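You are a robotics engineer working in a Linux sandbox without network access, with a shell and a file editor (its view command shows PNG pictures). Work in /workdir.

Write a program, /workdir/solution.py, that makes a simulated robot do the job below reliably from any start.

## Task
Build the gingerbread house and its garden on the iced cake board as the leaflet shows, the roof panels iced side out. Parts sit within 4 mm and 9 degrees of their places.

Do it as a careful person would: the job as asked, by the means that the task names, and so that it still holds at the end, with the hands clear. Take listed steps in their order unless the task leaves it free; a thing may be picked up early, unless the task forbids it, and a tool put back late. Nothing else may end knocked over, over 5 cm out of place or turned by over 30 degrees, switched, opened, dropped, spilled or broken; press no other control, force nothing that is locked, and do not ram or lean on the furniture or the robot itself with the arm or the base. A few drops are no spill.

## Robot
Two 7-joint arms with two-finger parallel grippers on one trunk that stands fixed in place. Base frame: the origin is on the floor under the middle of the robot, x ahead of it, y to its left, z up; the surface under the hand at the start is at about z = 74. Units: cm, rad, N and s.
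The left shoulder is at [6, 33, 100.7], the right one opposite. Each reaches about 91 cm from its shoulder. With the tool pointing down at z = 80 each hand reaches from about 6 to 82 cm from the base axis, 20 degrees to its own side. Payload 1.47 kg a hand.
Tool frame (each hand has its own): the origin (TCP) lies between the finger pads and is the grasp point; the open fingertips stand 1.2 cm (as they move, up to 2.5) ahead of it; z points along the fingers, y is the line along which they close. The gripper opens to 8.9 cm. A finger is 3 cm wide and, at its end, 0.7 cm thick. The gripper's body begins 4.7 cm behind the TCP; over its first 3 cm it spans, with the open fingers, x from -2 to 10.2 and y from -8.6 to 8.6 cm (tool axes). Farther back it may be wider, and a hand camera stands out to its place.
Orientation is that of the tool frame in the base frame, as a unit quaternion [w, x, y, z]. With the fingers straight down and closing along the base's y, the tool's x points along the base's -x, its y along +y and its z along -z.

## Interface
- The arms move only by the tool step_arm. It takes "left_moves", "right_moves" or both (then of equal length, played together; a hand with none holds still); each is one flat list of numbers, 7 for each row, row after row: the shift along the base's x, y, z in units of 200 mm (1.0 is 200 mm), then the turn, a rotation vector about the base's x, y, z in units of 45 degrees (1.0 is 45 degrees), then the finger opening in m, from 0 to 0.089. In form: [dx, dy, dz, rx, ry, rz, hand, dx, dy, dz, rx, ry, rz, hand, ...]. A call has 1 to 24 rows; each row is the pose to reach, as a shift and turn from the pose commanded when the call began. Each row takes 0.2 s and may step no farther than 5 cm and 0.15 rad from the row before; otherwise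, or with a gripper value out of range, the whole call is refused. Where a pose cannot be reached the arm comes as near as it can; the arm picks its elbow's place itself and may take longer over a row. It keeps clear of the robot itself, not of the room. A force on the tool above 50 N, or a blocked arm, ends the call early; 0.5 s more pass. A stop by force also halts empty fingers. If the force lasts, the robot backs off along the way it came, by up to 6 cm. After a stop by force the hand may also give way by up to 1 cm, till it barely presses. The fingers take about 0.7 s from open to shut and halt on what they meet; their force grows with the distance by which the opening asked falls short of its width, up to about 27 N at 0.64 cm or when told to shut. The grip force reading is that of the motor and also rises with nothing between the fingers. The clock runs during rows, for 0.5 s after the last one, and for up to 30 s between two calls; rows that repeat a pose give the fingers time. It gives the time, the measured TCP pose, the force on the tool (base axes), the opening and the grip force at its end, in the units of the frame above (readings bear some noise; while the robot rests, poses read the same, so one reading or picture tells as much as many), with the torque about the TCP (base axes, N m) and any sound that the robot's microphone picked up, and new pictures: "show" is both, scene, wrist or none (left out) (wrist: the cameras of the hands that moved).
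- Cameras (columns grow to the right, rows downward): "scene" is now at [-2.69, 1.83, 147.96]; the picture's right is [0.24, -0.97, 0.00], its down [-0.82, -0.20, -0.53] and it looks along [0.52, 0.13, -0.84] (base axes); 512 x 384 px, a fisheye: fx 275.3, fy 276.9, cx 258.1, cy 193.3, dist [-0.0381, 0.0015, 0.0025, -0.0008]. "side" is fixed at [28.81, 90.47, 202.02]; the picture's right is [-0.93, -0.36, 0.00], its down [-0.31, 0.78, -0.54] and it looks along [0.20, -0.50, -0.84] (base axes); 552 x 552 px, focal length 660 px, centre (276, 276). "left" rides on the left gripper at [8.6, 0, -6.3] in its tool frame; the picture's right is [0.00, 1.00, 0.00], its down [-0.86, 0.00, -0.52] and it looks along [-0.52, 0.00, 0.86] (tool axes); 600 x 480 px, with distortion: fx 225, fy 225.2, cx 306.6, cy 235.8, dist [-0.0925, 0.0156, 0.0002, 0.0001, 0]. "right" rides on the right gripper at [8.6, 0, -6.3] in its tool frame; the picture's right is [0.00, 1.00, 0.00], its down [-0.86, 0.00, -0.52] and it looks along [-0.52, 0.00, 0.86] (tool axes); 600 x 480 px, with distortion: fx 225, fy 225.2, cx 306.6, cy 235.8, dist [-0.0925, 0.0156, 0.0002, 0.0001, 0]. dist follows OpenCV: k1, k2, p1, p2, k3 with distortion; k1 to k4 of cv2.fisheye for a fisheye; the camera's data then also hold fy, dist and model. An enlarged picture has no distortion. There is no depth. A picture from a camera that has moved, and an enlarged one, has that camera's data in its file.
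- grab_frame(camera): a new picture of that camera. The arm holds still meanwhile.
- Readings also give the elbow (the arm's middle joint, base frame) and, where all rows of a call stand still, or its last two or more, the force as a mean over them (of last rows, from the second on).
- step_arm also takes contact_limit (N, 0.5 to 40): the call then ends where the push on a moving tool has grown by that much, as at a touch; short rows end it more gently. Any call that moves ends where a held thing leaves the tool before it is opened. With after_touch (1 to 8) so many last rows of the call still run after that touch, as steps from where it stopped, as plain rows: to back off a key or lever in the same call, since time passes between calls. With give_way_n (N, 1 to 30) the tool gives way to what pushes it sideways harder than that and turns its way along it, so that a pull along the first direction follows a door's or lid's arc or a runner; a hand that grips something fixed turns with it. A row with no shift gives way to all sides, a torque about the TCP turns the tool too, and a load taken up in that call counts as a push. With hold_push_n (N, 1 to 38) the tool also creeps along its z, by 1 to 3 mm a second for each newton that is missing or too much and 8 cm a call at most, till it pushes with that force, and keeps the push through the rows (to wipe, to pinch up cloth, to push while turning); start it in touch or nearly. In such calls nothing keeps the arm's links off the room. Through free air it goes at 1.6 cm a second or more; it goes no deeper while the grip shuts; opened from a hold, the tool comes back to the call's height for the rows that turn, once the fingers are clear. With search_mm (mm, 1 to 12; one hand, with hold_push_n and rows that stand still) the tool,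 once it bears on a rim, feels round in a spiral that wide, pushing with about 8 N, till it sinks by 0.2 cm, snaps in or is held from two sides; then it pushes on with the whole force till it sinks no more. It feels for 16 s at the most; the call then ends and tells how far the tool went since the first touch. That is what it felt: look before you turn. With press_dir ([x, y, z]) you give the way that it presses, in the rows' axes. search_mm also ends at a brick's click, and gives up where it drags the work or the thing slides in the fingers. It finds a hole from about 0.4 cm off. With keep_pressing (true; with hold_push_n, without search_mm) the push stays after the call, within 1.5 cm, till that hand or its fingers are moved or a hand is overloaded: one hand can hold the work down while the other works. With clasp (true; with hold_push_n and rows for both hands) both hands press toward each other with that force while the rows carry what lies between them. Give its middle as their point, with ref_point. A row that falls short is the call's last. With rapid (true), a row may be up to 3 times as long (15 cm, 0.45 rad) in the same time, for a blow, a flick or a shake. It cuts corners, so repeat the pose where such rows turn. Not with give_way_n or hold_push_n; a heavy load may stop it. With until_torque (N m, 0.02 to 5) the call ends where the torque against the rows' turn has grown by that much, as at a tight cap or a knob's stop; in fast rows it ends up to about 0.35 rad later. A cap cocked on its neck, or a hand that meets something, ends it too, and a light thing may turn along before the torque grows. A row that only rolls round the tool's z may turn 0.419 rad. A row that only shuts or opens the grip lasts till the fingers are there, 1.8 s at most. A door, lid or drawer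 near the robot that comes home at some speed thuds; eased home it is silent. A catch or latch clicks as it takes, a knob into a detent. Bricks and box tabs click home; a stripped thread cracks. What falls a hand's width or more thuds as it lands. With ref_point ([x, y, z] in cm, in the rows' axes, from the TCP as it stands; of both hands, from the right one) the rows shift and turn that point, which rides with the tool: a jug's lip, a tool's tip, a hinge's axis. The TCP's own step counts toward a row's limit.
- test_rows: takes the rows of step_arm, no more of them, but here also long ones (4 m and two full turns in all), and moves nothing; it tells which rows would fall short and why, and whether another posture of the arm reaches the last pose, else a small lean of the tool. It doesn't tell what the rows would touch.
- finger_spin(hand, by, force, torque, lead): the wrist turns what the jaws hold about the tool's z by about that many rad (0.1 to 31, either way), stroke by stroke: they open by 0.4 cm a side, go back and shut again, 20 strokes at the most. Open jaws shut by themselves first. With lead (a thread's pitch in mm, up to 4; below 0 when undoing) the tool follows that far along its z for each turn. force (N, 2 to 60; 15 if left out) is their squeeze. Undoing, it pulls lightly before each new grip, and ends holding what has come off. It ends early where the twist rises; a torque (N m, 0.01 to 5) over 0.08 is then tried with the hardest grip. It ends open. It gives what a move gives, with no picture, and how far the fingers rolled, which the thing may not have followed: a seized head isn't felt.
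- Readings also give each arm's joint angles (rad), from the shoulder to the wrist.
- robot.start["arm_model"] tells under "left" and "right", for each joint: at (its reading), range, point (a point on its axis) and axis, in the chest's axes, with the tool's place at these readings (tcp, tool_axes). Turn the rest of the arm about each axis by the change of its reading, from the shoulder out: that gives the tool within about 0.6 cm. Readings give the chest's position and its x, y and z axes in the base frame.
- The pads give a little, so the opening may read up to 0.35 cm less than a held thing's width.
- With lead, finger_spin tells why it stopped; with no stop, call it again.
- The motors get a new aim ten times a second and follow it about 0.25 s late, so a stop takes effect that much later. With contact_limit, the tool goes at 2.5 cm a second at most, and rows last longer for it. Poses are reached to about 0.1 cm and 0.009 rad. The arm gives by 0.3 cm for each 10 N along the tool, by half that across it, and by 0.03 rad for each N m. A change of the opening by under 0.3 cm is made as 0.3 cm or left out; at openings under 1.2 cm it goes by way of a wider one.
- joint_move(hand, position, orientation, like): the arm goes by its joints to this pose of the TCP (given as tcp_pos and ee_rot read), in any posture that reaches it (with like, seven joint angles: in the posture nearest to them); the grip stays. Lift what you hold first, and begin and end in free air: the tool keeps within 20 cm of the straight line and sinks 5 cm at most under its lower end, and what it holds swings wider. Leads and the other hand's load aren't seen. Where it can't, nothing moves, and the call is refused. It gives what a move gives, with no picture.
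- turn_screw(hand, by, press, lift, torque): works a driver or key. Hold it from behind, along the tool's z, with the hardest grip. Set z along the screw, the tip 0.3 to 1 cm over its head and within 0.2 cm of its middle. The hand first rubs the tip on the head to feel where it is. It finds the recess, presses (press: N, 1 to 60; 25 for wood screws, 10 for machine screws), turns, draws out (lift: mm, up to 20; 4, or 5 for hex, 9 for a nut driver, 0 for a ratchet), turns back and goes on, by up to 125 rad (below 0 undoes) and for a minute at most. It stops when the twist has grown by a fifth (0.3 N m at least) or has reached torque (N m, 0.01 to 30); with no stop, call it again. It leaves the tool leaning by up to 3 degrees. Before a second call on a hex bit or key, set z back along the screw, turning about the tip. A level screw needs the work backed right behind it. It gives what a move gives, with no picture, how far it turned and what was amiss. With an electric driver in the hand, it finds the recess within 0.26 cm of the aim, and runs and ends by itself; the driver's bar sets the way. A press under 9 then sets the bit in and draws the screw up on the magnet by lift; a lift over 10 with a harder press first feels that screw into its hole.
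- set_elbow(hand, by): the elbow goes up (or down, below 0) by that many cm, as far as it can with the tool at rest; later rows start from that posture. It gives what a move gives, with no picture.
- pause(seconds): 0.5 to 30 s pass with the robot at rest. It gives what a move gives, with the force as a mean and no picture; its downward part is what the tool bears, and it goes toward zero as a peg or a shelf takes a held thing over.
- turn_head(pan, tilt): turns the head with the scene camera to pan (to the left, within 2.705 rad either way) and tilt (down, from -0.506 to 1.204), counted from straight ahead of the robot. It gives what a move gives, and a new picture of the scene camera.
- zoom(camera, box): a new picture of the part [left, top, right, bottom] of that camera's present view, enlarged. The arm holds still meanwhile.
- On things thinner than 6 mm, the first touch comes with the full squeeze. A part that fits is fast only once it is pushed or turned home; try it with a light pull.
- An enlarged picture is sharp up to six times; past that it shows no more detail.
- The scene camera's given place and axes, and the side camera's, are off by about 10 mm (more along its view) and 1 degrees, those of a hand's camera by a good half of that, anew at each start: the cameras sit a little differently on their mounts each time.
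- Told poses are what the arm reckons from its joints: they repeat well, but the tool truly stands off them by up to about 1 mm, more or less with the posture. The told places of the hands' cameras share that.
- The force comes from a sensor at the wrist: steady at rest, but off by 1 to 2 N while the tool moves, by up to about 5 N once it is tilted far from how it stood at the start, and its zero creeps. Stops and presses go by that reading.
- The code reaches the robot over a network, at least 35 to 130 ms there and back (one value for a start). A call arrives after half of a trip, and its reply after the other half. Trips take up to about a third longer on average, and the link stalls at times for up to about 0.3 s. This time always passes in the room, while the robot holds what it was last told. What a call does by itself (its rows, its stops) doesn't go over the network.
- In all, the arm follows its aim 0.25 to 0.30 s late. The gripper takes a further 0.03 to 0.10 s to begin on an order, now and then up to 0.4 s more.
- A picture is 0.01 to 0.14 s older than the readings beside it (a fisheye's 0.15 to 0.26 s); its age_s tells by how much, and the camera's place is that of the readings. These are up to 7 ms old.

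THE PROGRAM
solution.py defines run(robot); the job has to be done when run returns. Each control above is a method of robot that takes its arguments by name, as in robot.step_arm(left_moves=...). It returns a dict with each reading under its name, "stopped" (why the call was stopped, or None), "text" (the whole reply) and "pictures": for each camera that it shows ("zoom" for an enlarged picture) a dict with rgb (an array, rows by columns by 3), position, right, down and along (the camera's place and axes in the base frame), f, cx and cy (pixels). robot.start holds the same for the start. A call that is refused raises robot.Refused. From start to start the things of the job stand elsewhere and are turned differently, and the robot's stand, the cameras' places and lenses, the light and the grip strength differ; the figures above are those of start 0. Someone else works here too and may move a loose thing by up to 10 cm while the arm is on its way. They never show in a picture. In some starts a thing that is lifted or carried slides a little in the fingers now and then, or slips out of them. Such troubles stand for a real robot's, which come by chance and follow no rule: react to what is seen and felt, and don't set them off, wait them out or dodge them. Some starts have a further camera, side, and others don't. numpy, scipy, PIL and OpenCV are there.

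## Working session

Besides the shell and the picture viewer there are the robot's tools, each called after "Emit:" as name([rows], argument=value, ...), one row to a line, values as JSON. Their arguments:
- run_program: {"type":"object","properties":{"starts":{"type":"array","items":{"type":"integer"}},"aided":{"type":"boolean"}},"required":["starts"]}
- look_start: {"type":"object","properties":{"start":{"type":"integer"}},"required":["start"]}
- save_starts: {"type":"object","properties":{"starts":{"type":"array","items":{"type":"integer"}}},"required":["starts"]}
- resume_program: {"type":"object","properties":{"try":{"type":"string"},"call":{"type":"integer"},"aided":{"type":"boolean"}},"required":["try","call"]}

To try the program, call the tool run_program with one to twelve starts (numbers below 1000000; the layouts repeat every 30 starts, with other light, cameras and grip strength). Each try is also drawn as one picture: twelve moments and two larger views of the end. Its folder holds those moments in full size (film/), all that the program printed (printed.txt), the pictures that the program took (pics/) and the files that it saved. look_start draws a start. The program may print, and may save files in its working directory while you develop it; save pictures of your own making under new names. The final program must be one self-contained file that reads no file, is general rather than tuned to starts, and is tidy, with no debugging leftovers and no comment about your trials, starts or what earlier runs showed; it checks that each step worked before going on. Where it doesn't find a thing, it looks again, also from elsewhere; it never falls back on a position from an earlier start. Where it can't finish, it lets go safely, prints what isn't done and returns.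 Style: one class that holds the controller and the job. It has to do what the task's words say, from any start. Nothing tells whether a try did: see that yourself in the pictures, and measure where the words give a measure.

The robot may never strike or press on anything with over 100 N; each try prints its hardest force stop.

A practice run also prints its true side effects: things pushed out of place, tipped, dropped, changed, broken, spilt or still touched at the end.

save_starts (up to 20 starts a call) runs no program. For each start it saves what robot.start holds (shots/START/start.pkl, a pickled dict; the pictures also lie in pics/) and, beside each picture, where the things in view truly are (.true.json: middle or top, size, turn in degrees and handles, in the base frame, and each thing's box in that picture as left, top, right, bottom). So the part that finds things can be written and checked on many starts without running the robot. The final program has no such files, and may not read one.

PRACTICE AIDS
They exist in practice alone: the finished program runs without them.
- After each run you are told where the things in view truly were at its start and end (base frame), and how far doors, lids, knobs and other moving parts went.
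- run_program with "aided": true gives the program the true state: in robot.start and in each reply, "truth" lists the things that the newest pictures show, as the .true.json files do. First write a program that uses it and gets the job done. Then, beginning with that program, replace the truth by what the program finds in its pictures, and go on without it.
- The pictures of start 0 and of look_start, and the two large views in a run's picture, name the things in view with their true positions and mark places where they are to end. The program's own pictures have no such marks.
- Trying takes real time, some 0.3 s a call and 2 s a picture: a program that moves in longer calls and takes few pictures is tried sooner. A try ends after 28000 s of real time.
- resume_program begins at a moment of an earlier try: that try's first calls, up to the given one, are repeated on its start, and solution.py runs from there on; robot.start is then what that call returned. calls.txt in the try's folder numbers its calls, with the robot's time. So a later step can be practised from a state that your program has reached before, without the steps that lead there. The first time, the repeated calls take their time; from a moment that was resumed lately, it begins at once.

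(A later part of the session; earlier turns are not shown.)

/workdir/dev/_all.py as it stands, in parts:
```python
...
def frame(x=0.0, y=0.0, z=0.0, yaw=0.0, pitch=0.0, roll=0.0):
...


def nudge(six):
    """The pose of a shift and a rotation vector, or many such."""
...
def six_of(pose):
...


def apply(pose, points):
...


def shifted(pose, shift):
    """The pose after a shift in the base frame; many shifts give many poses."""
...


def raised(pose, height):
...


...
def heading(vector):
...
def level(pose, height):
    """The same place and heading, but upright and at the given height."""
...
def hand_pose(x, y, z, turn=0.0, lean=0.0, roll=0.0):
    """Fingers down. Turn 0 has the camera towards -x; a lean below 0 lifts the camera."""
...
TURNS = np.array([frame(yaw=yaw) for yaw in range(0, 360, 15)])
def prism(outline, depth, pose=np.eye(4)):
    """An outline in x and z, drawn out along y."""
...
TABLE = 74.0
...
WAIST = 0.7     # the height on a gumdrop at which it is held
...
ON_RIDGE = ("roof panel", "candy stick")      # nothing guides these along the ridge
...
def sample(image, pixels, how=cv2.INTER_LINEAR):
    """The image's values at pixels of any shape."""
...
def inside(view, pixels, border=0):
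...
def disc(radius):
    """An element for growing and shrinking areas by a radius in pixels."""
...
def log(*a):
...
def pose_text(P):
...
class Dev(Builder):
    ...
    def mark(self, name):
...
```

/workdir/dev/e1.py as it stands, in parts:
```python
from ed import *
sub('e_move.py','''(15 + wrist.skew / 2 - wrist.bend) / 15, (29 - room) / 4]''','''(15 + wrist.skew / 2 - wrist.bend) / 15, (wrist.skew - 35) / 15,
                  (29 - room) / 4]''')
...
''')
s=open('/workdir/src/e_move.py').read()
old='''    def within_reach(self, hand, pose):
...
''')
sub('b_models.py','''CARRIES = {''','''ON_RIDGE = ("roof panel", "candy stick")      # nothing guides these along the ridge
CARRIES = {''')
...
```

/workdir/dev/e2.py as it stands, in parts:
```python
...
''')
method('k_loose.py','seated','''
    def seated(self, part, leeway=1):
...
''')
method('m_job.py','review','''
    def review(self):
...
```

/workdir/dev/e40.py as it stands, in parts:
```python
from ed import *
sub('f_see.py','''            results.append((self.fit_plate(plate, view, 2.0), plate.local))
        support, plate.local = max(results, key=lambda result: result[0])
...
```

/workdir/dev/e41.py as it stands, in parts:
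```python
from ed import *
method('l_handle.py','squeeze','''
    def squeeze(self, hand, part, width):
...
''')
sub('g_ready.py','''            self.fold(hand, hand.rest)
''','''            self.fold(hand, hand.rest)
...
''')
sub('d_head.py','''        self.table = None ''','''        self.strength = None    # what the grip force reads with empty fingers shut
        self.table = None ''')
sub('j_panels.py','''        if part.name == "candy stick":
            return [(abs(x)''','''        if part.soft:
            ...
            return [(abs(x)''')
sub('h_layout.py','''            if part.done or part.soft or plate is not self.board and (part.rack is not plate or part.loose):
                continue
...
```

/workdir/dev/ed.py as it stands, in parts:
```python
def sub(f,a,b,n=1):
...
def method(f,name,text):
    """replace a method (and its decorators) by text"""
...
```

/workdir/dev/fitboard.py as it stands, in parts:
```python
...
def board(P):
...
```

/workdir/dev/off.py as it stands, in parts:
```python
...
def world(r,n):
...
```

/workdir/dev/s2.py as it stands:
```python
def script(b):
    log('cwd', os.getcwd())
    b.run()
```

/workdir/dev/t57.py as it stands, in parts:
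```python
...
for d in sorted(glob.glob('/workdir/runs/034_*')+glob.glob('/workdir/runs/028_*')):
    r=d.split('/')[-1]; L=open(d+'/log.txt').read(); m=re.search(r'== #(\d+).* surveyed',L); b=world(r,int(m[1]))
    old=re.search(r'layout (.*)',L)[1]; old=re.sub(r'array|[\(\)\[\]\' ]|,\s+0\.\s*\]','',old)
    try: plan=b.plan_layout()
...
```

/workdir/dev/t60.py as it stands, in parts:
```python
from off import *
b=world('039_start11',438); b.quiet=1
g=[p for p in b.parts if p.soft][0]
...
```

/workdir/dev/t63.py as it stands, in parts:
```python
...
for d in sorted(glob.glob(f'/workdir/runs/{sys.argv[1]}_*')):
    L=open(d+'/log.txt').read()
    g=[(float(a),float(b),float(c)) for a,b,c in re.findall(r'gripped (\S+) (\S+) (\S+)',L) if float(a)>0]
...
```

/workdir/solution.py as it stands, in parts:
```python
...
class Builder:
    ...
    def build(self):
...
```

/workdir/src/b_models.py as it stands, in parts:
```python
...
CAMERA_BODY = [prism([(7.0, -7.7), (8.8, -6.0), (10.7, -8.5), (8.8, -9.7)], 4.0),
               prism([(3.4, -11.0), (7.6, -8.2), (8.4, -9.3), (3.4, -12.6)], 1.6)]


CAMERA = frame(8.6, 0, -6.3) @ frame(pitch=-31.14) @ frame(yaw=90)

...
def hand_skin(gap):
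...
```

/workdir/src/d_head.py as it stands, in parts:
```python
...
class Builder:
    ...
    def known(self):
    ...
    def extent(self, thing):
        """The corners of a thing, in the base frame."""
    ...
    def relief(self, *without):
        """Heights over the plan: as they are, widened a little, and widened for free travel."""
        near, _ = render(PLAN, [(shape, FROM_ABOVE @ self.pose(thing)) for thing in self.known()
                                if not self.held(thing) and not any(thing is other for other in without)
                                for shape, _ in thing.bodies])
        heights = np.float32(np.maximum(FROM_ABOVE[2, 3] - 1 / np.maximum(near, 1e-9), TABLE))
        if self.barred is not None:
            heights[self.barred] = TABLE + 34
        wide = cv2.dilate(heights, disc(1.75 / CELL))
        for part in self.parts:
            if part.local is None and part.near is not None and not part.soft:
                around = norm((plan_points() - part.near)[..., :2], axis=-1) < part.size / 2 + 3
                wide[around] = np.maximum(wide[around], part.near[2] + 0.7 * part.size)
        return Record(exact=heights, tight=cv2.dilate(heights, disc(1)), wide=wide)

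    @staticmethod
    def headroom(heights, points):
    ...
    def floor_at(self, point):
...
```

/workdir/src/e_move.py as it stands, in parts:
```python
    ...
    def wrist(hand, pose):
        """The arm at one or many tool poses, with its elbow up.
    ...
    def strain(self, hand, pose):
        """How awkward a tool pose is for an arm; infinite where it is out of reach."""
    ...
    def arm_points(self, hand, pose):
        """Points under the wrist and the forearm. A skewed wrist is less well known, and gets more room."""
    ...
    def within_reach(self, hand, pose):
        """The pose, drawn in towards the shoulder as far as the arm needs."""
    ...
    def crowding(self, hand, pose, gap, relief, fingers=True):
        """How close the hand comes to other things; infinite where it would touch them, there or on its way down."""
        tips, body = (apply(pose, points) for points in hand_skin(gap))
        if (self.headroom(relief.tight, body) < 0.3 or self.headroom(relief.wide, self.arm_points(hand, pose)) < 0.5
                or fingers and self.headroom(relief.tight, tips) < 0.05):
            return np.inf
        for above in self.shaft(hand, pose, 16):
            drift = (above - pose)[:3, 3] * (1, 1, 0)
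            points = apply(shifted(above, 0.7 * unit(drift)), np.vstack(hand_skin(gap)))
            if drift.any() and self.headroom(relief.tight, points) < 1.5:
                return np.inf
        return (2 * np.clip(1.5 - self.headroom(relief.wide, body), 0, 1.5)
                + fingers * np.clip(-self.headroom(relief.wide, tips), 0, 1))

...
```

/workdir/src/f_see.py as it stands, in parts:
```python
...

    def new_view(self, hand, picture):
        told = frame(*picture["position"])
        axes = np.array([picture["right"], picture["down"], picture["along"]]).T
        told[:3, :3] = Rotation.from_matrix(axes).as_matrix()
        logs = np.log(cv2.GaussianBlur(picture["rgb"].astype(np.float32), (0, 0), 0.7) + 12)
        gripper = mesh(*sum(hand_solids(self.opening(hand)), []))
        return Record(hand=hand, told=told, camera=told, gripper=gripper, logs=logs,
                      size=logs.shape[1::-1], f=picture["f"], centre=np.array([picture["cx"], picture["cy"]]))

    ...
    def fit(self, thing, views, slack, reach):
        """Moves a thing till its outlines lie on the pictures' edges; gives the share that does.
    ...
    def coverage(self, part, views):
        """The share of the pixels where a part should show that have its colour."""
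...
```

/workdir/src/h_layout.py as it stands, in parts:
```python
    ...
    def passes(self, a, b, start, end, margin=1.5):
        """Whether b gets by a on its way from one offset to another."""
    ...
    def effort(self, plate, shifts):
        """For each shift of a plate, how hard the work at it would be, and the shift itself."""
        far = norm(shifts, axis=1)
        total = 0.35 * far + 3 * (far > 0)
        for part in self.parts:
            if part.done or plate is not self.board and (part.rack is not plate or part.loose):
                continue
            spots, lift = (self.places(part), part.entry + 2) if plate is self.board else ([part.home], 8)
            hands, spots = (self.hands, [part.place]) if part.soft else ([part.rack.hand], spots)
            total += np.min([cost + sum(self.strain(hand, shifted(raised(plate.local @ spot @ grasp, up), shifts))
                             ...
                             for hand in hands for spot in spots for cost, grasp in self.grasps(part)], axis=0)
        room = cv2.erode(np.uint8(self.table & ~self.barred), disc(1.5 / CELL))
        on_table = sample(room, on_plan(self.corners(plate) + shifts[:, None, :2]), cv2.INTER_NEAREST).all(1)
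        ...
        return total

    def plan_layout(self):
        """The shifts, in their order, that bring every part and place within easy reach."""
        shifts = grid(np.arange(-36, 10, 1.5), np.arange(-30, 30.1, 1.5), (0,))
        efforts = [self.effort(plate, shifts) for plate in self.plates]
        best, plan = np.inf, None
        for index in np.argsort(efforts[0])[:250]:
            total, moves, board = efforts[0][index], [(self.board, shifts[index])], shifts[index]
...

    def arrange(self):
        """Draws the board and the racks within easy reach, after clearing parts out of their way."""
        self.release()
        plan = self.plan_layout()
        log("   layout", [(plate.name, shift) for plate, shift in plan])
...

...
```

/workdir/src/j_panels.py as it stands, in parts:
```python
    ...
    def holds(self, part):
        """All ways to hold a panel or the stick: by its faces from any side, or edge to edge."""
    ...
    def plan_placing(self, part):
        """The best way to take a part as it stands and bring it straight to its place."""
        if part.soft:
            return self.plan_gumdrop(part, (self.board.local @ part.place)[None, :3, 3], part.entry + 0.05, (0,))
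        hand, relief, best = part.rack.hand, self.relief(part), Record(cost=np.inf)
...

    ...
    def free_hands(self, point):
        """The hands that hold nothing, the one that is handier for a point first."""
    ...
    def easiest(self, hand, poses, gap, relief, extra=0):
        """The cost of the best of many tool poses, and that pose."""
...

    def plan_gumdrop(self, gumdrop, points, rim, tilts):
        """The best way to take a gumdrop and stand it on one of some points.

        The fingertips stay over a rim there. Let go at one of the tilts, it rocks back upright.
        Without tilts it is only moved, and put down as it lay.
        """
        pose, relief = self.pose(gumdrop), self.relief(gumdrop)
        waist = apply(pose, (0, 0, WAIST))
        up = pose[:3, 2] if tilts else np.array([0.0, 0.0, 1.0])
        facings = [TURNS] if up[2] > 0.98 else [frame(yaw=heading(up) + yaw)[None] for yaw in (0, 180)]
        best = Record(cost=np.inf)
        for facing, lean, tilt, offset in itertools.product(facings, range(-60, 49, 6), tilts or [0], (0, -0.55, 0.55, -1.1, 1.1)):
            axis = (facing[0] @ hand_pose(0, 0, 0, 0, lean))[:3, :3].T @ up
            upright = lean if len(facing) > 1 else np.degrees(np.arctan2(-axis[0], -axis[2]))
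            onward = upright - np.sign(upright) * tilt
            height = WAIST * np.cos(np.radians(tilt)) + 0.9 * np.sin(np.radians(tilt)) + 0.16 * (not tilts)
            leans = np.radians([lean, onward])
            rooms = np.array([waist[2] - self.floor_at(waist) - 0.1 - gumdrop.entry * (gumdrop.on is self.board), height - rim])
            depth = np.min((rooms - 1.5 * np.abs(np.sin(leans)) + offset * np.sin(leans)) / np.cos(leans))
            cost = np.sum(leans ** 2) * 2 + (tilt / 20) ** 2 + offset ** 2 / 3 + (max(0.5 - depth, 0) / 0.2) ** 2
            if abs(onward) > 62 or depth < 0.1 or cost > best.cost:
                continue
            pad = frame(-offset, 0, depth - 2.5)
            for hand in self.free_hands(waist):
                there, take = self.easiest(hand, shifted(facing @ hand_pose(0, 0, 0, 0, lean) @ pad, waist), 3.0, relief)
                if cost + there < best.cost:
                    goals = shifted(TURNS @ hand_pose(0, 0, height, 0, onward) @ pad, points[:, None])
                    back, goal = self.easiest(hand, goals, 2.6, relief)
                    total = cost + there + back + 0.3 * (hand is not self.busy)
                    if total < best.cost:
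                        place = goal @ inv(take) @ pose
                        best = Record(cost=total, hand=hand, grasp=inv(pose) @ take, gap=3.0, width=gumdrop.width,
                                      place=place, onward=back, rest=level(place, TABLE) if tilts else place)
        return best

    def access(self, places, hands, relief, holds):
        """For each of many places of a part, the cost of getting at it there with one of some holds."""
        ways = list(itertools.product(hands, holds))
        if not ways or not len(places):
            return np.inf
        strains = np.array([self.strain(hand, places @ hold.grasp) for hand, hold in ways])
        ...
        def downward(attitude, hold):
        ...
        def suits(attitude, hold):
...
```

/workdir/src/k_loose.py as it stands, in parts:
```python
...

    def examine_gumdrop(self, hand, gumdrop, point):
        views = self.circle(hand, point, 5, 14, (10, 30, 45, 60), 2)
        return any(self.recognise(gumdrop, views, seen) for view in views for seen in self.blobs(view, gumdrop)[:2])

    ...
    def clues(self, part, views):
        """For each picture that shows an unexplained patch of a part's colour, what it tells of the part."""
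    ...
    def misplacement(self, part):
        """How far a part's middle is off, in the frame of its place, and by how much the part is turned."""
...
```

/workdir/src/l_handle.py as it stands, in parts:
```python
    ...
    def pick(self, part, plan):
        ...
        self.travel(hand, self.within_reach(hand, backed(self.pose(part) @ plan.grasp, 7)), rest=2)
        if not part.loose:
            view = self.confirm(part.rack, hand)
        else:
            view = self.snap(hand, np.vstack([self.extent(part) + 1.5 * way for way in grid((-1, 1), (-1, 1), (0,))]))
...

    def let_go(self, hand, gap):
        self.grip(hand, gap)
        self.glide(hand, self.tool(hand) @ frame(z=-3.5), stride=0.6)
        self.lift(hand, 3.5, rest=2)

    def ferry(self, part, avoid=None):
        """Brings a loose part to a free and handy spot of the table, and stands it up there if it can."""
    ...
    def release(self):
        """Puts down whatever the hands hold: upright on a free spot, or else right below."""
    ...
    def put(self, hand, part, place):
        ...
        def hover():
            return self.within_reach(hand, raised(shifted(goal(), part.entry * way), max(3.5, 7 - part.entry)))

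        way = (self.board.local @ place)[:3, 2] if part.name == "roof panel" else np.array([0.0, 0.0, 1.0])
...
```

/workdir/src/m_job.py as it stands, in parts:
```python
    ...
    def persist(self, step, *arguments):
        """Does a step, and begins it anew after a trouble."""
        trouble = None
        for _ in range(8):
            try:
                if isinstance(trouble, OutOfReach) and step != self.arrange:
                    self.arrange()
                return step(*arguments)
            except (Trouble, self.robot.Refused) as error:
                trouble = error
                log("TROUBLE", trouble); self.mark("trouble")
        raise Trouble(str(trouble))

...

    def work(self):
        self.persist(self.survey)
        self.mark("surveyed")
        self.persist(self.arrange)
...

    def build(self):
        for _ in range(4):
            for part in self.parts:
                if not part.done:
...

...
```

View /workdir/pics/m.png

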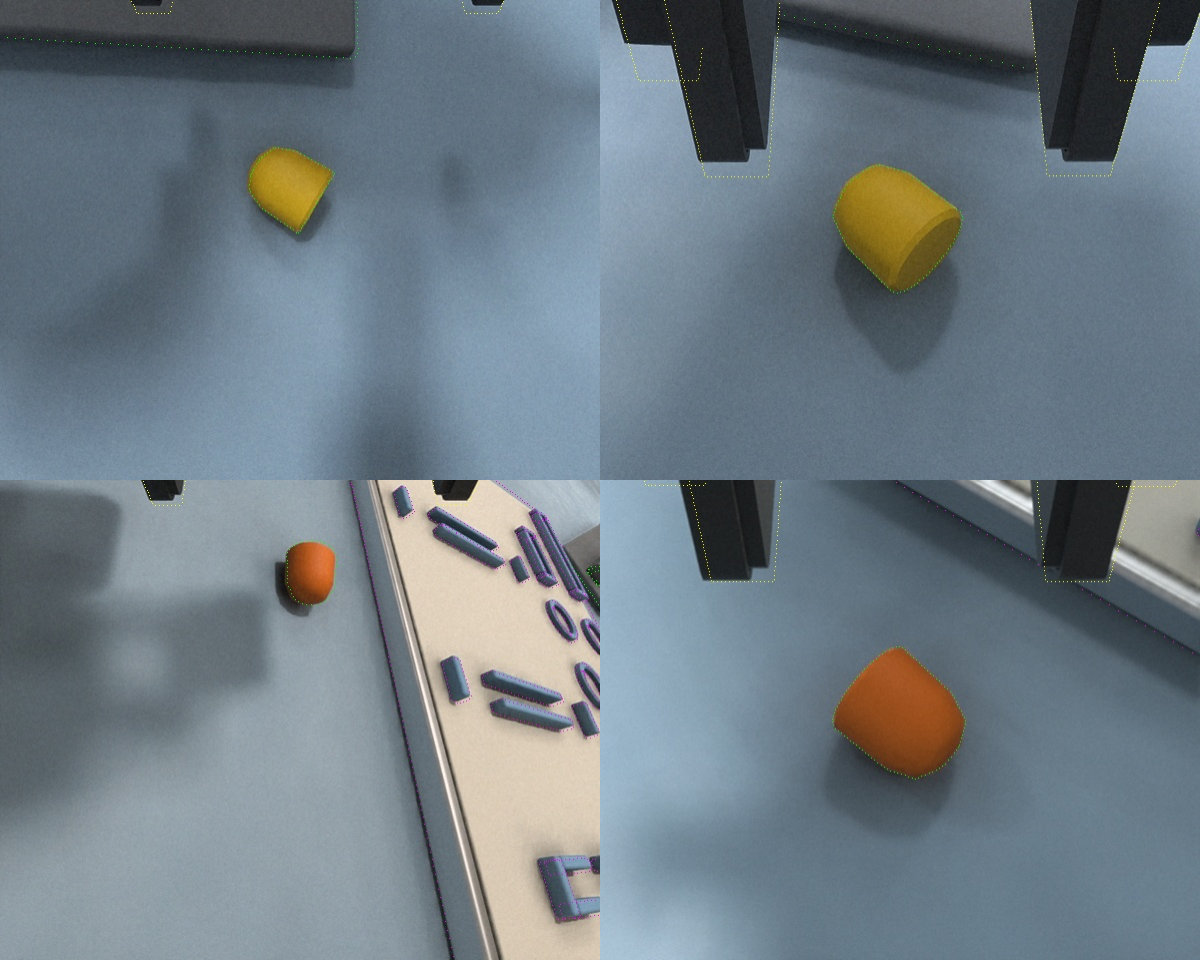

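```bash
cd /workdir/dev; cat ed.py; cat > e60.py <<'E'
from ed import *
sub('d_head.py','''        return Record(exact=heights, tight=cv2.dilate(heights, disc(1)), wide=wide)''',
'''        tight = cv2.dilate(heights, disc(1))
        return Record(exact=heights, tight=tight, for_tips=tight, wide=wide)''')
sub('e_move.py','''or fingers and self.headroom(relief.tight, tips) < 0.05):''','''or fingers and self.headroom(relief.for_tips, tips) < 0.05):''')
method('j_panels.py','plan_gumdrop','''    def plan_gumdrop(self, gumdrop, points, rim, tilts):
        """The best way to take a gumdrop and stand it on one of some points.

        The fingertips stay over a rim there; they come in at a slant, and so get close by the eaves.
        Let go at one of the tilts, it rocks back upright. Without tilts it is only moved, and put down as it lay.
        """
        pose, relief = self.pose(gumdrop), self.relief(gumdrop)
        roof = [part for part in self.parts if part.done and part.name in ON_RIDGE]
        under_eaves = Record(**vars(relief) | {"for_tips": self.relief(gumdrop, *roof).tight})
        waist = apply(pose, (0, 0, WAIST))
        up = pose[:3, 2] if tilts else np.array([0.0, 0.0, 1.0])
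        turns, squared = (frame(yaw=heading(way)) @ TURNS for way in (pose[:3, 2], self.board.local[:3, 0]))
        facings = [turns] if up[2] > 0.98 else [turns[:1], turns[12:13]]
        corners, best = self.extent(gumdrop), Record(cost=np.inf)
        for facing, lean, tilt, offset in itertools.product(
                facings, range(-60, 49, 6), tilts or [0], (0, -0.55, 0.55, -1.1, 1.1)):
            axis = (facing[0] @ hand_pose(0, 0, 0, 0, lean))[:3, :3].T @ up
            upright = lean if len(facing) > 1 else np.degrees(np.arctan2(-axis[0], -axis[2]))
            onward = upright - np.sign(upright) * tilt
            height = WAIST * np.cos(np.radians(tilt)) + 0.9 * np.sin(np.radians(tilt)) + 0.16 * (not tilts)
            leans = np.radians([lean, onward])
            floor = self.floor_at(waist) + 0.1 + gumdrop.entry * (gumdrop.on is self.board)
            rooms = np.array([waist[2] - floor, height - rim])
            depth = np.min((rooms - 1.5 * np.abs(np.sin(leans)) + offset * np.sin(leans)) / np.cos(leans))
            cost = np.sum(leans ** 2) * 2 + (tilt / 20) ** 2 + offset ** 2 / 3 + (max(0.5 - depth, 0) / 0.2) ** 2
            if abs(onward) > 62 or depth < 0.1 or cost > best.cost:
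                continue
            pad = frame(-offset, 0, depth - 2.5)
            takes = shifted(facing @ hand_pose(0, 0, 0, 0, lean) @ pad, waist)
            askew = 0 if tilts else 20 * (np.ptp(corners @ takes[:, :3, 1].T, axis=0) - gumdrop.width)
            for hand in self.free_hands(waist):
                there, take = self.easiest(hand, takes, 3.0, relief, askew)
                if cost + there < best.cost:
                    goals = shifted(squared @ hand_pose(0, 0, height, 0, onward) @ pad, points[:, None])
                    back, goal = self.easiest(hand, goals, 2.6, under_eaves)
                    total = cost + there + back + 0.3 * (hand is not self.busy)
                    if total < best.cost:
                        place = goal @ inv(take) @ pose
                        best = Record(cost=total, hand=hand, grasp=inv(pose) @ take, gap=3.0,
                                      width=gumdrop.width if tilts else np.ptp(corners @ take[:3, 1]) - 0.04,
                                      place=place, onward=back, rest=level(place, TABLE) if tilts else place)
        return best
''')
sub('l_handle.py','''            return self.within_reach(hand, raised(shifted(goal(), part.entry * way), max(3.5, 7 - part.entry)))
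''','''            mouth, rise = shifted(goal(), part.entry * way), max(3.5, 7 - part.entry)
            return self.within_reach(hand, mouth @ frame(z=-rise) if part.soft else raised(mouth, rise))
''')
sub('l_handle.py','''            if not part.loose:
                break
            self.ferry(part)''','''            if not part.loose or attempt and self.pose(part)[2, 2] > 0.98:
                break
            self.ferry(part)''')
sub('h_layout.py','''        room = cv2.erode(''','''        brink = norm(shifts[:, None] - shifts[np.isinf(total)], axis=-1) < 2.2
        total += 6 * brink.any(1)
        room = cv2.erode(''')
sub('h_layout.py','''    def plan_layout(self):
        """The shifts, in their order, that bring every part and place within easy reach."""''','''    def plan_layout(self, least):
        """The shifts, in their order, that bring every part and place within easy reach."""''')
sub('h_layout.py','''        best, plan = np.inf, None
        for index in np.argsort(efforts[0])[:250]:''','''        efforts[0] += 20 * (norm(shifts, axis=1) < least)
        best, plan = np.inf, None
        for index in np.argsort(efforts[0])[:250]:''')
sub('h_layout.py','''    def arrange(self):
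        """Draws the board and the racks within easy reach, after clearing parts out of their way."""
        self.release()
        plan = self.plan_layout()''','''    def arrange(self, least=0):
        """Draws the board, by some least way, and the racks within easy reach. Parts in their way are cleared first."""
        self.release()
        plan = self.plan_layout(least)''')
sub('m_job.py','''        trouble = None
        for _ in range(8):
            try:
                if isinstance(trouble, OutOfReach) and step != self.arrange:
                    self.arrange()
''','''        trouble, least = None, 0
        for _ in range(8):
            try:
                if isinstance(trouble, OutOfReach) and step != self.arrange:
                    self.arrange(least)
                    least = 3
''')
E
python e60.py; cat > t64.py <<'E'
from off import *
import re
b=world('039_start11',438); b.quiet=1
g=[p for p in b.parts if p.soft][0]
t=time.time(); p=b.plan_placing(g); print(p.cost,p.hand.name,pose_text(p.grasp),p.onward,time.time()-t)
for d in sorted(glob.glob('/workdir/runs/039_*')):
    r=d.split('/')[-1]; L=open(d+'/log.txt').read(); m=re.search(r'== #(\d+).* surveyed',L); b=world(r,int(m[1]))
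    old=re.search(r'layout (.*)',L)[1]; old=re.sub(r'array|[\(\)\[\]\' ]|,\s+0\.\s*\]','',old)
    t=time.time(); plan=b.plan_layout(0)
    print(r[-2:],[(p.name[:5],*s[:2].tolist()) for p,s in plan],'| old',old[:70],round(time.time()-t,1))
E
python t64.py
```

```text
def sub(f,a,b,n=1):
    f='/workdir/src/'+f; s=open(f).read(); assert s.count(a)>=1,(f,a); open(f,'w').write(s.replace(a,b) if n==0 else s.replace(a,b,n))
def method(f,name,text):
    """replace a method (and its decorators) by text"""
    import re
    f='/workdir/src/'+f; s=open(f).read()
    m=re.search(r'(    @\w+\n)?    def '+name+r'\(.*?(?=\n\n    (def |@|# ---)|\Z)',s,re.S); assert m,name
    tail=s[m.end():]
    if not text.strip(): tail=tail[2:]
    open(f,'w').write(s[:m.start()]+text.strip('\n')+(tail if tail or not text.strip() else '\n'))
5.067361189335656 right [0.05 0.19 3.24] ypr [ 75.  30. 180.] 1.4335575674768035 1.1330318450927734
11 [('board', -16.5, -3.0), ('house', -3.0, -1.5), ('garde', -6.0, -10.5)] | old board,-16.5,-3.,gardenrack,-6.,-10.5 2.4
12 [('board', -4.5, -4.5), ('garde', -6.0, -1.5)] | old board,-4.5,-4.5,gardenrack,-6.,-1.5 2.4
14 [('board', -12.0, 0.0), ('garde', -4.5, -1.5)] | old board,-12.,0.,gardenrack,-4.5,-1.5 2.5
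16 [('board', -12.0, -1.5), ('garde', -6.0, 0.0)] | old board,-12.,-1.5,gardenrack,-6.,0. 2.9
17 [('board', -10.5, -1.5)] | old board,-10.5,-1.5 1.9
31 [('garde', -6.0, -13.5), ('board', -19.5, -13.5), ('house', -7.5, -3.0)] | old gardenrack,-6.,-12.,board,-21.,-12.,houserack,-7.5,-3. 1.9
32 [('board', -13.5, -1.5), ('house', -6.0, 0.0), ('garde', -6.0, 0.0)] | old board,-13.5,-1.5,houserack,-6.,0.,gardenrack,-6.,0. 1.7
33 [('garde', 0.0, -10.5), ('board', -19.5, -16.5), ('house', -6.0, -1.5)] | old gardenrack,0.,-9.,board,-21.,-15.,houserack,-6.,-1.5 2.7
34 [('board', -18.0, 0.0)] | old board,-16.5,0. 1.8
35 [('house', -10.5, 1.5), ('garde', -6.0, -1.5)] | old houserack,-10.5,1.5,gardenrack,-6.,-1.5 1.7
36 [('board', -16.5, 0.0), ('house', -13.5, -1.5), ('garde', -6.0, 0.0)] | old board,-16.5,0.,houserack,-13.5,-1.5,gardenrack,-6.,0. 1.8
38 [('garde', -6.0, -7.5), ('board', -10.5, -9.0), ('house', -7.5, 0.0)] | old gardenrack,-6.,-6.,board,-12.,-7.5,houserack,-7.5,0. 1.8
```

```bash
cd /workdir; grep -v "servo\|stopped" runs/039_start11/log.txt | grep -B10 -A22 "TROUBLE the roof" | cut -c1-210
```

```text
   hover 0.63 27.2  true-belief [-0.17 -0.01 -0.02] yaw 0.5 tilt 34
   fit board v[198] reach 0.6 support 0.79 moved [-0.03  0.03 -0.02  0.09  0.07  0.1 ]  true-belief [-0.03  0.05  0.02] yaw 0.6 tilt 0
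   sank [ 0.04 -0.02  0.02 -0.07  0.28 -0.26] -0.02 [0.0, 0.5, 1.8]  true-belief [-0.09 -0.07  0.  ] yaw 0.5 tilt 34
   fit board v[206] reach 0.6 support 0.77 moved [-0.01  0.01 -0.01  0.01  0.01 -0.05]  true-belief [-0.02  0.04  0.01] yaw 0.6 tilt 0
   fit roof panel v[206] reach 0.5 support 0.30 moved [ 0.05 -0.03 -0.01 -0.17 -0.35  0.09]  TRUE [ 0.03  0.13 -0.02] true-belief [-0.17  0.01 -0.03] yaw 0.3 tilt 45
   fit roof panel v[206] reach 0.5 support 0.08 moved [-0.05 -0.04 -0.01 -0.1  -0.37  0.02]  TRUE [ 0.03  0.13 -0.02] true-belief [ 0.73  0.02 -0.03] yaw 0.4 tilt 45
   fit roof panel v[206] reach 0.5 support 0.11 moved [ 0.   -0.05 -0.   -1.53  0.73 -0.46]  TRUE [ 0.03  0.13 -0.02] true-belief [-0.99 -0.08 -0.05] yaw 1.5 tilt 45
   fit roof panel v[206] reach 0.5 support 0.07 moved [ 0.    0.04  0.01 -0.02  0.36 -1.18]  TRUE [ 0.03  0.13 -0.02] true-belief [ 1.43 -0.02 -0.04] yaw 1.7 tilt 45
   fit roof panel v[206] reach 0.5 support 0.05 moved [ 0.    0.03  0.02 -1.1   0.34 -0.57]  TRUE [ 0.03  0.13 -0.02] true-belief [-1.77 -0.14 -0.07] yaw 1.3 tilt 45
   verify roof panel 0.3 0.95 False  TRUE [ 0.03  0.13 -0.02] true-belief [-0.17  0.01 -0.03] yaw 0.3 tilt 45
TROUBLE the roof panel does not sit in its place
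== #206 t=529 cpu=65 real=864 trouble
   fit board v[210] reach 0.6 support 0.89 moved [ 0.15  0.01 -0.03  0.06  0.08  0.17]  true-belief [-0.17  0.03  0.03] yaw 0.5 tilt 0
   fit board v[214] reach 0.6 support 0.74 moved [-0.13  0.06  0.02  0.01 -0.02 -0.19]  true-belief [-0.03 -0.04 -0.02] yaw 0.6 tilt 0
   fit board v[217] reach 0.6 support 0.69 moved [ 0.13 -0.21 -0.04 -0.02  0.05 -0.09]  true-belief [-0.16  0.17  0.04] yaw 0.7 tilt 0
   fit board v[217] reach 2.0 support 0.68 moved [ 0.12 -0.21 -0.07 -0.03  0.26 -0.1 ]  true-belief [-0.16  0.17  0.07] yaw 0.8 tilt 0
   fit board v[217] reach 2.0 support 0.13 moved [-0.13  0.12 -0.27  0.74  0.84 -4.4 ]  true-belief [0.11 7.94 0.17] yaw 4.4 tilt 0
   fit board v[217] reach 2.0 support 0.68 moved [-0.05 -0.14 -0.07 -0.03  0.26 -0.75]  true-belief [-0.16  0.17  0.07] yaw 0.7 tilt 0
   fit roof panel v[209, 213, 216] reach 0.5 support 0.83 moved [ 0.    0.32  0.11 -0.55  0.59  0.23]  true-belief [-0.22 -0.35 -0.15] yaw 0.6 tilt 45
   expected 0.83 0.93
   misplacement [-0.05  0.23 -0.  ] 0.7
   fit board v[220] reach 0.6 support 0.94 moved [-0.06  0.14  0.02  0.16  0.18  0.21]  true-belief [-0.11  0.04 -0.02] yaw 0.5 tilt 0
   fit roof panel v[220] reach 0.5 support 0.99 moved [-0.05  0.28 -0.17  0.14 -0.11  0.44]  TRUE [ 0.03  0.13 -0.02] true-belief [-0.08 -0.34  0.07] yaw 0.1 tilt 45
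   fit roof panel v[220] reach 0.5 support 0.45 moved [-0.21  0.14  0.03  2.13 -1.07 -0.31]  TRUE [ 0.03  0.13 -0.02] true-belief [ 0.95 -0.05 -0.14] yaw 0.0 tilt 45
   fit roof panel v[220] reach 0.5 support 0.43 moved [-0.01  0.15  0.03  1.9   0.76  1.07]  TRUE [ 0.03  0.13 -0.02] true-belief [-0.99 -0.07 -0.13] yaw 0.3 tilt 45
   fit roof panel v[220] reach 0.5 support 0.45 moved [-0.11  0.13  0.03  2.24 -1.02 -0.2 ]  TRUE [ 0.03  0.13 -0.02] true-belief [ 1.64 -0.03 -0.15] yaw -0.0 tilt 45
   fit roof panel v[220] reach 0.5 support 0.45 moved [0.1  0.16 0.03 1.95 0.95 1.11]  TRUE [ 0.03  0.13 -0.02] true-belief [-1.91 -0.06 -0.15] yaw 0.4 tilt 45
   verify roof panel 0.99 0.95 False  TRUE [ 0.03  0.13 -0.02] true-belief [-0.08 -0.34  0.07] yaw 0.1 tilt 45
   misplacement [-0.06  0.27 -0.17] 0.5
== #220 t=574 cpu=80 real=927 put roof panel
   icing -1 0.8330618977546691 222
   plan 2.3 left [61.15 49.56 75.  ] ypr [-80.1   0.    0. ] [0.  0.  8.3] ypr [ -0.   0. 180.]
   fit house rack v[224] reach 0.6 support 0.84 moved [ 0.   -0.   -0.26 -0.01 -0.07 -0.02] 
```

```bash
cd /workdir; grep -v "servo\|stopped\|fit " runs/039_start32/log.txt | grep -B5 -A8 "TROUBLE the red" | cut -c1-190; echo; grep -v "servo\|stopped\|fit " runs/039_start16/log.txt | grep -B3 -A12 "TROUBLE no way" | cut -c1-190;  echo; grep -v "servo\|stopped\|fit " runs/039_start33/log.txt | grep -B5 -A12 "TROUBLE the orange" | cut -c1-190
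```

```text
== #385 t=930 cpu=108 real=1498 put yellow gumdrop
   misplacement [-8.88 19.74 -1.33] 0.3
   plan 5.5 right [57.86 -7.48 74.07] ypr [ 0.   -0.25 -0.02] [ 0.15 -0.14  3.23] ypr [-45.1   30.19 179.81]
   coverage 0.97 
   missed [-0.02 -0.02 -0.05  0.   -0.25 -0.05] 2.32 0.0
TROUBLE the red gumdrop did not come between the fingers
== #404 t=981 cpu=113 real=1549 trouble
   misplacement [-15.37  19.75  -1.4 ] 0.0
   plan 5.2 right [64.3  -6.61 74.  ] ypr [ 0. -0.  0.] [ 0.   -0.19  3.24] ypr [-90.  30. 180.]
   coverage 0.98 
   gripped 1.4636563876651982 1.68 5.0
   hover 1.68 5.2 
   sank [-0.01 -0.01  0.02  0.16  0.17 -0.4 ] -0.01 [0.3, 0.3, -0.3] 
   verify red gumdrop 1.0 0.99 False 

   mount right 5 [ 0.43  0.12 -0.05 -0.26  0.08  0.21] 0.8  true-belief [-0.03 -0.09  0.  ] yaw 0.2 tilt 0
== #45 t=134 cpu=38 real=275 surveyed
   layout [('board', array([-12. ,  -1.5,   0. ])), ('garden rack', array([-6.,  0.,  0.]))]
TROUBLE no way to take the yellow gumdrop
== #54 t=169 cpu=55 real=331 trouble
   layout [('house rack', array([0. , 4.5, 0. ])), ('board', array([-13.5,   1.5,   0. ])), ('garden rack', array([-6.,  0.,  0.]))]
   pinch -0.1700000000000017 [-0.1, -0.2, 0.5]
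   slid [-1.9, -5.1, -3.2] -0.12000000000000455
   pinch -0.20000000000000284 [-0.4, -0.5, 0.7]
   slid [1.1, -0.3, -3.7] -0.09999999999999432
   pinch -0.22000000000001307 [0.8, -0.2, 2.4]
   slid [1.3, -1.2, 0.9] -0.1700000000000017
== #100 t=278 cpu=63 real=477 arranged
   plan 3.4 left [45.66 47.72 75.  ] ypr [-85.7   0.    0. ] [0.  0.  5.7] ypr [180.   0. 180.]
   coverage 0.99  true-belief [-0.03 -0.02  0.  ] yaw -0.3 tilt 0
   gripped 0 0.64 24.6

== #56 t=166 cpu=49 real=312 surveyed
   layout [('garden rack', array([ 0., -9.,  0.])), ('board', array([-21., -15.,   0.])), ('house rack', array([-6. , -1.5,  0. ]))]
   ferry 0.1 right 3.0 [-0.   -0.    2.75] ypr [ -90.    0. -180.] [32. 19. 74.] ypr [45.  0. -0.]
   coverage 1.0 
   gripped 1.4623893805309733 1.67 4.8
TROUBLE the orange gumdrop has slipped out of the fingers
== #72 t=219 cpu=64 real=381 trouble
   layout [('garden rack', array([ 0., -9.,  0.])), ('board', array([-21., -15.,   0.])), ('house rack', array([-6. , -1.5,  0. ]))]
   pinch -0.21000000000000796 [1.2, -0.6, 1.9]
   slid [-0.2, 5.9, 1.4] -0.15000000000000568
   ferry 0.1 right 3.0 [-0.    0.    2.75] ypr [ 75.   0. 180.] [ 68. -45.  74.] ypr [-0.  0.  0.]
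   coverage 0.99 
   gripped 1.4623893805309733 1.67 5.1
   set down 0.010071995257007416 
   ferry 0.1 left 3.0 [0.1  0.   2.75] ypr [-134.97   -1.97  178.15] [46.02 35.03 74.  ] ypr [60.   -2.7   0.09]
   coverage 0.99 
   gripped 1.4623893805309733 1.67 4.2
   set down -0.004556608335022361 
```

```bash
cd /workdir; cat > dev/build.py <<'E'
"""build.py SCRIPTFILE [RUN CALL] -> solution.py with the dev harness;  build.py final [OUT]"""
import sys,glob,re
src=''.join(open(f).read() for f in sorted(glob.glob('/workdir/src/[a-y]_*.py')))
dest='/workdir/solution.py'
if sys.argv[1]=='final':
    out=''.join(l for l in src.splitlines(True) if not re.match(r'\s*(log|self\.mark)\(',l)).rstrip()+'\n'
    assert not re.search(r'\blog\("|self\.mark|self\.compare|pose_text|view\.n\b',out)
    if len(sys.argv)>2: dest=sys.argv[2]
else:
    out=src+open('/workdir/src/z_dev.py').read()+f"\nRESUME={(sys.argv[2],int(sys.argv[3])) if len(sys.argv)>2 else None!r}\n"+open(sys.argv[1]).read()
compile(out,'solution.py','exec'); open(dest,'w').write(out)
E
python dev/build.py final /tmp/final.py; awk 'length>120{print FILENAME": "FNR": "length": "$0}' /tmp/final.py; wc /tmp/final.py; python - <<'E'
import ast,re,collections
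s=open('/tmp/final.py').read(); t=ast.parse(s)
names=collections.Counter(re.findall(r'\w+',s))
for n in ast.walk(t):
    if isinstance(n,(ast.FunctionDef,ast.ClassDef)) and names[n.name]<2: print('unused def',n.name)
    if isinstance(n,ast.FunctionDef):
        st=collections.Counter(); ld=collections.Counter()
        for m in ast.walk(n):
            if isinstance(m,ast.Name): (st if isinstance(m.ctx,ast.Store) else ld)[m.id]+=1
        for a in n.args.args: st[a.arg]+=1
        u=[k for k in st if k not in ld and k not in('_',)]
        if u: print(n.name,u)
for n in t.body:
    if isinstance(n,ast.Assign):
        for x in n.targets:
            if isinstance(x,ast.Name) and names[x.id]<2: print('unused',x.id)
print([ (n.name, n.end_lineno-n.lineno) for n in ast.walk(t) if isinstance(n,ast.FunctionDef) and n.end_lineno-n.lineno>30])
print([n.name for n in ast.walk(t) if isinstance(n,ast.FunctionDef) and not ast.get_docstring(n)])
E
grep -n "^$" /tmp/final.py | awk -F: 'p==$1-1{print $1} {p=$1}' | awk '$1>470' | head
```

```text
/tmp/final.py: 588: 125:         room = np.min([norm(wrist.flange[..., :2] - hand.shoulder[:2] * (1, across), axis=-1) for across in (0, -1)], axis=0)
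/tmp/final.py: 734: 123:             return self.headroom(relief.wide, np.vstack([apply(pose, points), self.arm_points(hand, pose), *sagged])) > 1.5
/tmp/final.py: 786: 121:             pixels = rays * (1 + lens["dist"][0] * r2 + lens["dist"][1] * r2 ** 2) * lens["f"] + (lens["cx"], lens["cy"])
/tmp/final.py: 1101: 126:             return np.concatenate([x[:6] / 0.6, *(six_of(inv(board) @ told @ nudge(x[:6]) @ seen) / np.repeat([0.05, 0.15], 3)
/tmp/final.py: 1221: 121:                 before = self.passes(self.board, rack, 0, shifts) & self.passes(self.board, rack, shifts, shifts - board)
/tmp/final.py: 1300: 125:             if part.name not in ("wall", "fence", "man", "roof panel") or plate is not self.board and part.rack is not plate:
/tmp/final.py: 1342: 123:             holds.append(Record(cost=3.7 - overlap, grasp=aimed @ frame(z=rim + overlap - 2.5), gap=3.0, width=part.width))
/tmp/final.py: 1378: 121:             cost += self.strain(hand, pose) + self.strain(hand, raised(pose, 6)) + self.crowding(hand, pose, 3.0, relief)
/tmp/final.py: 1487: 127:             return downward(attitude, hold) > 0.55 and apply(attitude @ hold.grasp, hand_skin(hold.gap)[0])[:, 2].min() > -0.05
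/tmp/final.py: 1502: 121:                 onward = [hold for hold in suited if any(suits(aim, hold) for better, aim in attitudes if better < rank)]
/tmp/final.py: 1554: 125:             hidden = ~inside(clue.view, pixels) | (sample(clue.near, pixels, cv2.INTER_NEAREST) * (points[..., 2] - 0.8) > 1)
/tmp/final.py: 1581: 124:                 clues.append(Record(view=view, near=np.float32(near), colour=cv2.GaussianBlur(np.float32(every), (0, 0), 2),
/tmp/final.py: 1730: 123:             self.fit(part, [view], (0.5, 0.5, 0, 0, 0, 0) if self.pose(part)[2, 2] > 0.7 else (0, 0.5, 0.5, 10, 0, 0), 0.5)
/tmp/final.py: 1823: 121:         """Lowers the held part against a way into its place, feeling for it on a rim. Tells whether it may be let go."""
/tmp/final.py: 1924: 128:             if not (tries_left and part.soft and norm(self.misplacement(part)[0]) < 0.4 and self.coverage(part, [view]) > 0.85):
  2033  12907 108294 /tmp/final.py
unused def __init__
[('travel', 37), ('search_plate', 34), ('slide', 31), ('plan_gumdrop', 41), ('plan_turning', 39), ('put', 31)]
['frame', 'six_of', 'apply', 'raised', 'unit', 'dot', 'heading', 'angle_between', 'wrap', 'mesh', 'grid', 'candy_stick', 'gumdrop_kind', 'on_board', 'on_rack', 'board_bodies', 'rack_bodies', 'hand_skin', 'chroma', 'project', 'inside', 'on_plan', 'plan_points', 'run', 'rail', '__init__', 'tool', 'opening', 'grip_force', 'load', 'held', 'middle', 'known', 'headroom', 'floor_at', 'lift', 'grip', 'new_view', 'examine_gumdrop', 'let_go', 'work', 'build', 'eased', 'even', 'clear', 'even', 'lifted', 'misses', 'layer', 'misses', 'downward', 'suits', 'resting', 'left_over', 'goal', 'hover']
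1320
2031
```

```bash
cd /workdir/dev; cat > e61.py <<'E'
from ed import *
sub('e_move.py' if 'room = np.min([norm' in open('/workdir/src/e_move.py').read() else 'd_head.py','''        room = np.min([norm(wrist.flange[..., :2] - hand.shoulder[:2] * (1, across), axis=-1) for across in (0, -1)], axis=0)
''','''        trunk = hand.shoulder[:2] * [(1, 0), (1, -1)]
        room = norm(wrist.flange[..., None, :2] - trunk, axis=-1).min(-1)
''')
sub('e_move.py','''            return self.headroom(relief.wide, np.vstack([apply(pose, points), self.arm_points(hand, pose), *sagged])) > 1.5
''','''            moving = np.vstack([apply(pose, points), self.arm_points(hand, pose), *sagged])
            return self.headroom(relief.wide, moving) > 1.5
''')
sub('f_see.py','''            pixels = rays * (1 + lens["dist"][0] * r2 + lens["dist"][1] * r2 ** 2) * lens["f"] + (lens["cx"], lens["cy"])
''','''            k1, k2 = lens["dist"][:2]
            pixels = rays * (1 + k1 * r2 + k2 * r2 ** 2) * lens["f"] + (lens["cx"], lens["cy"])
''')
sub('g_ready.py','''            return np.concatenate([x[:6] / 0.6, *(six_of(inv(board) @ told @ nudge(x[:6]) @ seen) / np.repeat([0.05, 0.15], 3)
                                                  for told, seen in sightings)])
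''','''            errors = np.array([six_of(inv(board) @ told @ nudge(x[:6]) @ seen) for told, seen in sightings])
            return np.r_[x[:6] / 0.6, np.ravel(errors / np.repeat([0.05, 0.15], 3))]
''')
sub('h_layout.py','''                before = self.passes(self.board, rack, 0, shifts) & self.passes(self.board, rack, shifts, shifts - board)
                after = self.passes(self.board, rack, 0, -board) & self.passes(self.board, rack, -board, shifts - board)
''','''                passes = functools.partial(self.passes, self.board, rack)
                before = passes(0, shifts) & passes(shifts, shifts - board)
                after = passes(0, -board) & passes(-board, shifts - board)
''')
sub('h_layout.py','''        for part in self.parts:
            if part.name not in ("wall", "fence", "man", "roof panel") or plate is not self.board and part.rack is not plate:
                continue
            if plate is self.board and part.name == "roof panel":
                continue
''','''        kinds = ("wall", "fence", "man") + (() if plate is self.board else ("roof panel",))
        for part in self.parts:
            if part.name not in kinds or plate is not self.board and part.rack is not plate:
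                continue
''')
sub('j_panels.py','''            holds.append(Record(cost=3.7 - overlap, grasp=aimed @ frame(z=rim + overlap - 2.5), gap=3.0, width=part.width))
''','''            grasp = aimed @ frame(z=rim + overlap - 2.5)
            holds.append(Record(cost=3.7 - overlap, grasp=grasp, gap=3.0, width=part.width))
''')
sub('j_panels.py','''            cost += self.strain(hand, pose) + self.strain(hand, raised(pose, 6)) + self.crowding(hand, pose, 3.0, relief)
''','''            cost += self.strain(hand, pose) + self.strain(hand, raised(pose, 6))
            cost += self.crowding(hand, pose, 3.0, relief)
''')
sub('j_panels.py','''            return downward(attitude, hold) > 0.55 and apply(attitude @ hold.grasp, hand_skin(hold.gap)[0])[:, 2].min() > -0.05
''','''            return (downward(attitude, hold) > 0.55
                    and apply(attitude @ hold.grasp, hand_skin(hold.gap)[0])[:, 2].min() > -0.05)
''')
sub('j_panels.py','''                onward = [hold for hold in suited if any(suits(aim, hold) for better, aim in attitudes if better < rank)]
''','''                aims = [aim for better, aim in attitudes if better < rank]
                onward = [hold for hold in suited if any(suits(aim, hold) for aim in aims)]
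''')
sub('k_loose.py','''            hidden = ~inside(clue.view, pixels) | (sample(clue.near, pixels, cv2.INTER_NEAREST) * (points[..., 2] - 0.8) > 1)
''','''            behind = sample(clue.near, pixels, cv2.INTER_NEAREST) * (points[..., 2] - 0.8) > 1
            hidden = behind | ~inside(clue.view, pixels)
''')
sub('k_loose.py','''                clues.append(Record(view=view, near=np.float32(near), colour=cv2.GaussianBlur(np.float32(every), (0, 0), 2),
                                    spots=np.float32(self.chance.choice(spots, 40)), weight=len(spots) ** 0.5))
''','''                clues.append(Record(view=view, near=np.float32(near), weight=len(spots) ** 0.5,
                                    colour=cv2.GaussianBlur(np.float32(every), (0, 0), 2),
                                    spots=np.float32(self.chance.choice(spots, 40))))
''')
sub('l_handle.py','''            self.fit(part, [view], (0.5, 0.5, 0, 0, 0, 0) if self.pose(part)[2, 2] > 0.7 else (0, 0.5, 0.5, 10, 0, 0), 0.5)
''','''            stands = self.pose(part)[2, 2] > 0.7
            self.fit(part, [view], (0.5, 0.5, 0, 0, 0, 0) if stands else (0, 0.5, 0.5, 10, 0, 0), 0.5)
''')
sub('l_handle.py','''"""Lowers the held part against a way into its place, feeling for it on a rim. Tells whether it may be let go."""''',
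'''"""Lowers the held part into its place, and feels for that on a rim. Tells whether it may be let go."""''')
sub('l_handle.py','''            if not (tries_left and part.soft and norm(self.misplacement(part)[0]) < 0.4 and self.coverage(part, [view]) > 0.85):
''','''            caught = part.soft and norm(self.misplacement(part)[0]) < 0.4 and self.coverage(part, [view]) > 0.85
            if not (caught and tries_left):
''')
sub('b_models.py','''               prism([(3.4, -11.0), (7.6, -8.2), (8.4, -9.3), (3.4, -12.6)], 1.6)]


CAMERA =''','''               prism([(3.4, -11.0), (7.6, -8.2), (8.4, -9.3), (3.4, -12.6)], 1.6)]
CAMERA =''')
sub('m_job.py','''log("TROUBLE", trouble); self.mark("trouble")''','''log("TROUBLE", trouble)
                self.mark("trouble")''')
sub('m_job.py','''    def work(self):
''','''    def work(self):
        """Finds everything, brings it within reach, and builds."""
''')
sub('m_job.py','''    def build(self):
''','''    def build(self):
        """Does the leaflet's steps in their order, till a last look shows that all of them hold."""
''')
sub('f_see.py','''    def new_view(self, hand, picture):
''','''    def new_view(self, hand, picture):
        """A picture in logarithms of its colours, with its camera's pose as told and as best known."""
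''')
sub('l_handle.py','''    def let_go(self, hand, gap):
''','''    def let_go(self, hand, gap):
        """Opens the fingers a little, and draws them off along themselves."""
''')
sub('k_loose.py','''    def examine_gumdrop(self, hand, gumdrop, point):
''','''    def examine_gumdrop(self, hand, gumdrop, point):
        """Looks at a place from two sides, and tries the gumdrop on the patches of its colour there."""
''')
import re
f='/workdir/src/h_layout.py'; s=open(f).read().rstrip('\n')+'\n'; open(f,'w').write(s)
f='/workdir/src/f_see.py'; s=open(f).read(); open(f,'w').write('\n'+s.lstrip('\n'))
E
python e61.py; cd ..; python dev/build.py final /tmp/final.py; awk 'length>120' /tmp/final.py; grep -n -B2 -A2 "^    # ----" /tmp/final.py | cut -c1-100 | head -70; cd dev; python t64.py 2>&1 | head -4
```

```text
473-        self.busy = None        # the hand that is out of its rest
474-
475:    # ------------------------------------------------------------ where things are
476-
477-    def tool(self, hand):
--
559-        return TABLE + (0 if plate is None else plate.bodies[0][0].verts[:, 2].max())
560-
561:    # ------------------------------------------------------------ what the arms can do
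562-
563-    @staticmethod
--
628-                + fingers * np.clip(-self.headroom(relief.wide, tips), 0, 1))
629-
630:    # ------------------------------------------------------------ moving
631-
632-    def play(self, hand, start, poses, **options):
--
765-            self.busy = None
766-
767:    # ------------------------------------------------------------ seeing
768-
769-    def new_view(self, hand, picture):
--
931-        return support
932-
933:    # ------------------------------------------------------------ searching
934-
935-    def overview(self, hand, x, y):
--
1082-        return [point for _, point in sorted(found, key=lambda entry: entry[0])]
1083-
1084:    # ------------------------------------------------------------ getting ready
1085-
1086-    def calibrate(self, hand):
--
1165-                self.find(gumdrop)
1166-
1167:    # ------------------------------------------------------------ bringing the plates within r
1168-
1169-    def strays(self):
--
1322-
1323-
1324:    # ------------------------------------------------------------ choosing how to hold a part
1325-
1326-    @staticmethod
--
1524-        return best
1525-
1526:    # ------------------------------------------------------------ finding loose parts
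1527-
1528-    def rest_poses(self, point):
--
1693-        return norm(shift) < (0.2 if part.soft else 0.36) * leeway and angle < 5 * leeway
1694-
1695:    # ------------------------------------------------------------ taking parts and setting the
1696-
1697-    def squeeze(self, hand, part, width):
--
1972-            self.put(part.on, part, place if cost < np.inf else inv(self.board.local) @ plan.pl
1973-
1974:    # ------------------------------------------------------------ the whole job
1975-
1976-    def persist(self, step, *arguments):
5.067361189335656 right [0.05 0.19 3.24] ypr [ 75.  30. 180.] 1.4335575674768035 1.184382677078247
11 [('board', -16.5, -3.0), ('house', -3.0, -1.5), ('garde', -6.0, -10.5)] | old board,-16.5,-3.,gardenrack,-6.,-10.5 2.6
12 [('board', -4.5, -4.5), ('garde', -6.0, -1.5)] | old board,-4.5,-4.5,gardenrack,-6.,-1.5 2.6
14 [('board', -12.0, 0.0), ('garde', -4.5, -1.5)] | old board,-12.,0.,gardenrack,-4.5,-1.5 2.7
```

```bash
cd /workdir; python - <<'E'
f='/workdir/src/j_panels.py'; s=open(f).read(); open(f,'w').write('\n'+s.lstrip('\n'))
E
python dev/build.py dev/s2.py; rm -rf dev/src_bak6; cp -r src dev/src_bak6; df -h /workdir | tail -1
```

```text
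/dev/vda        252G   21G   61G  26% /
```

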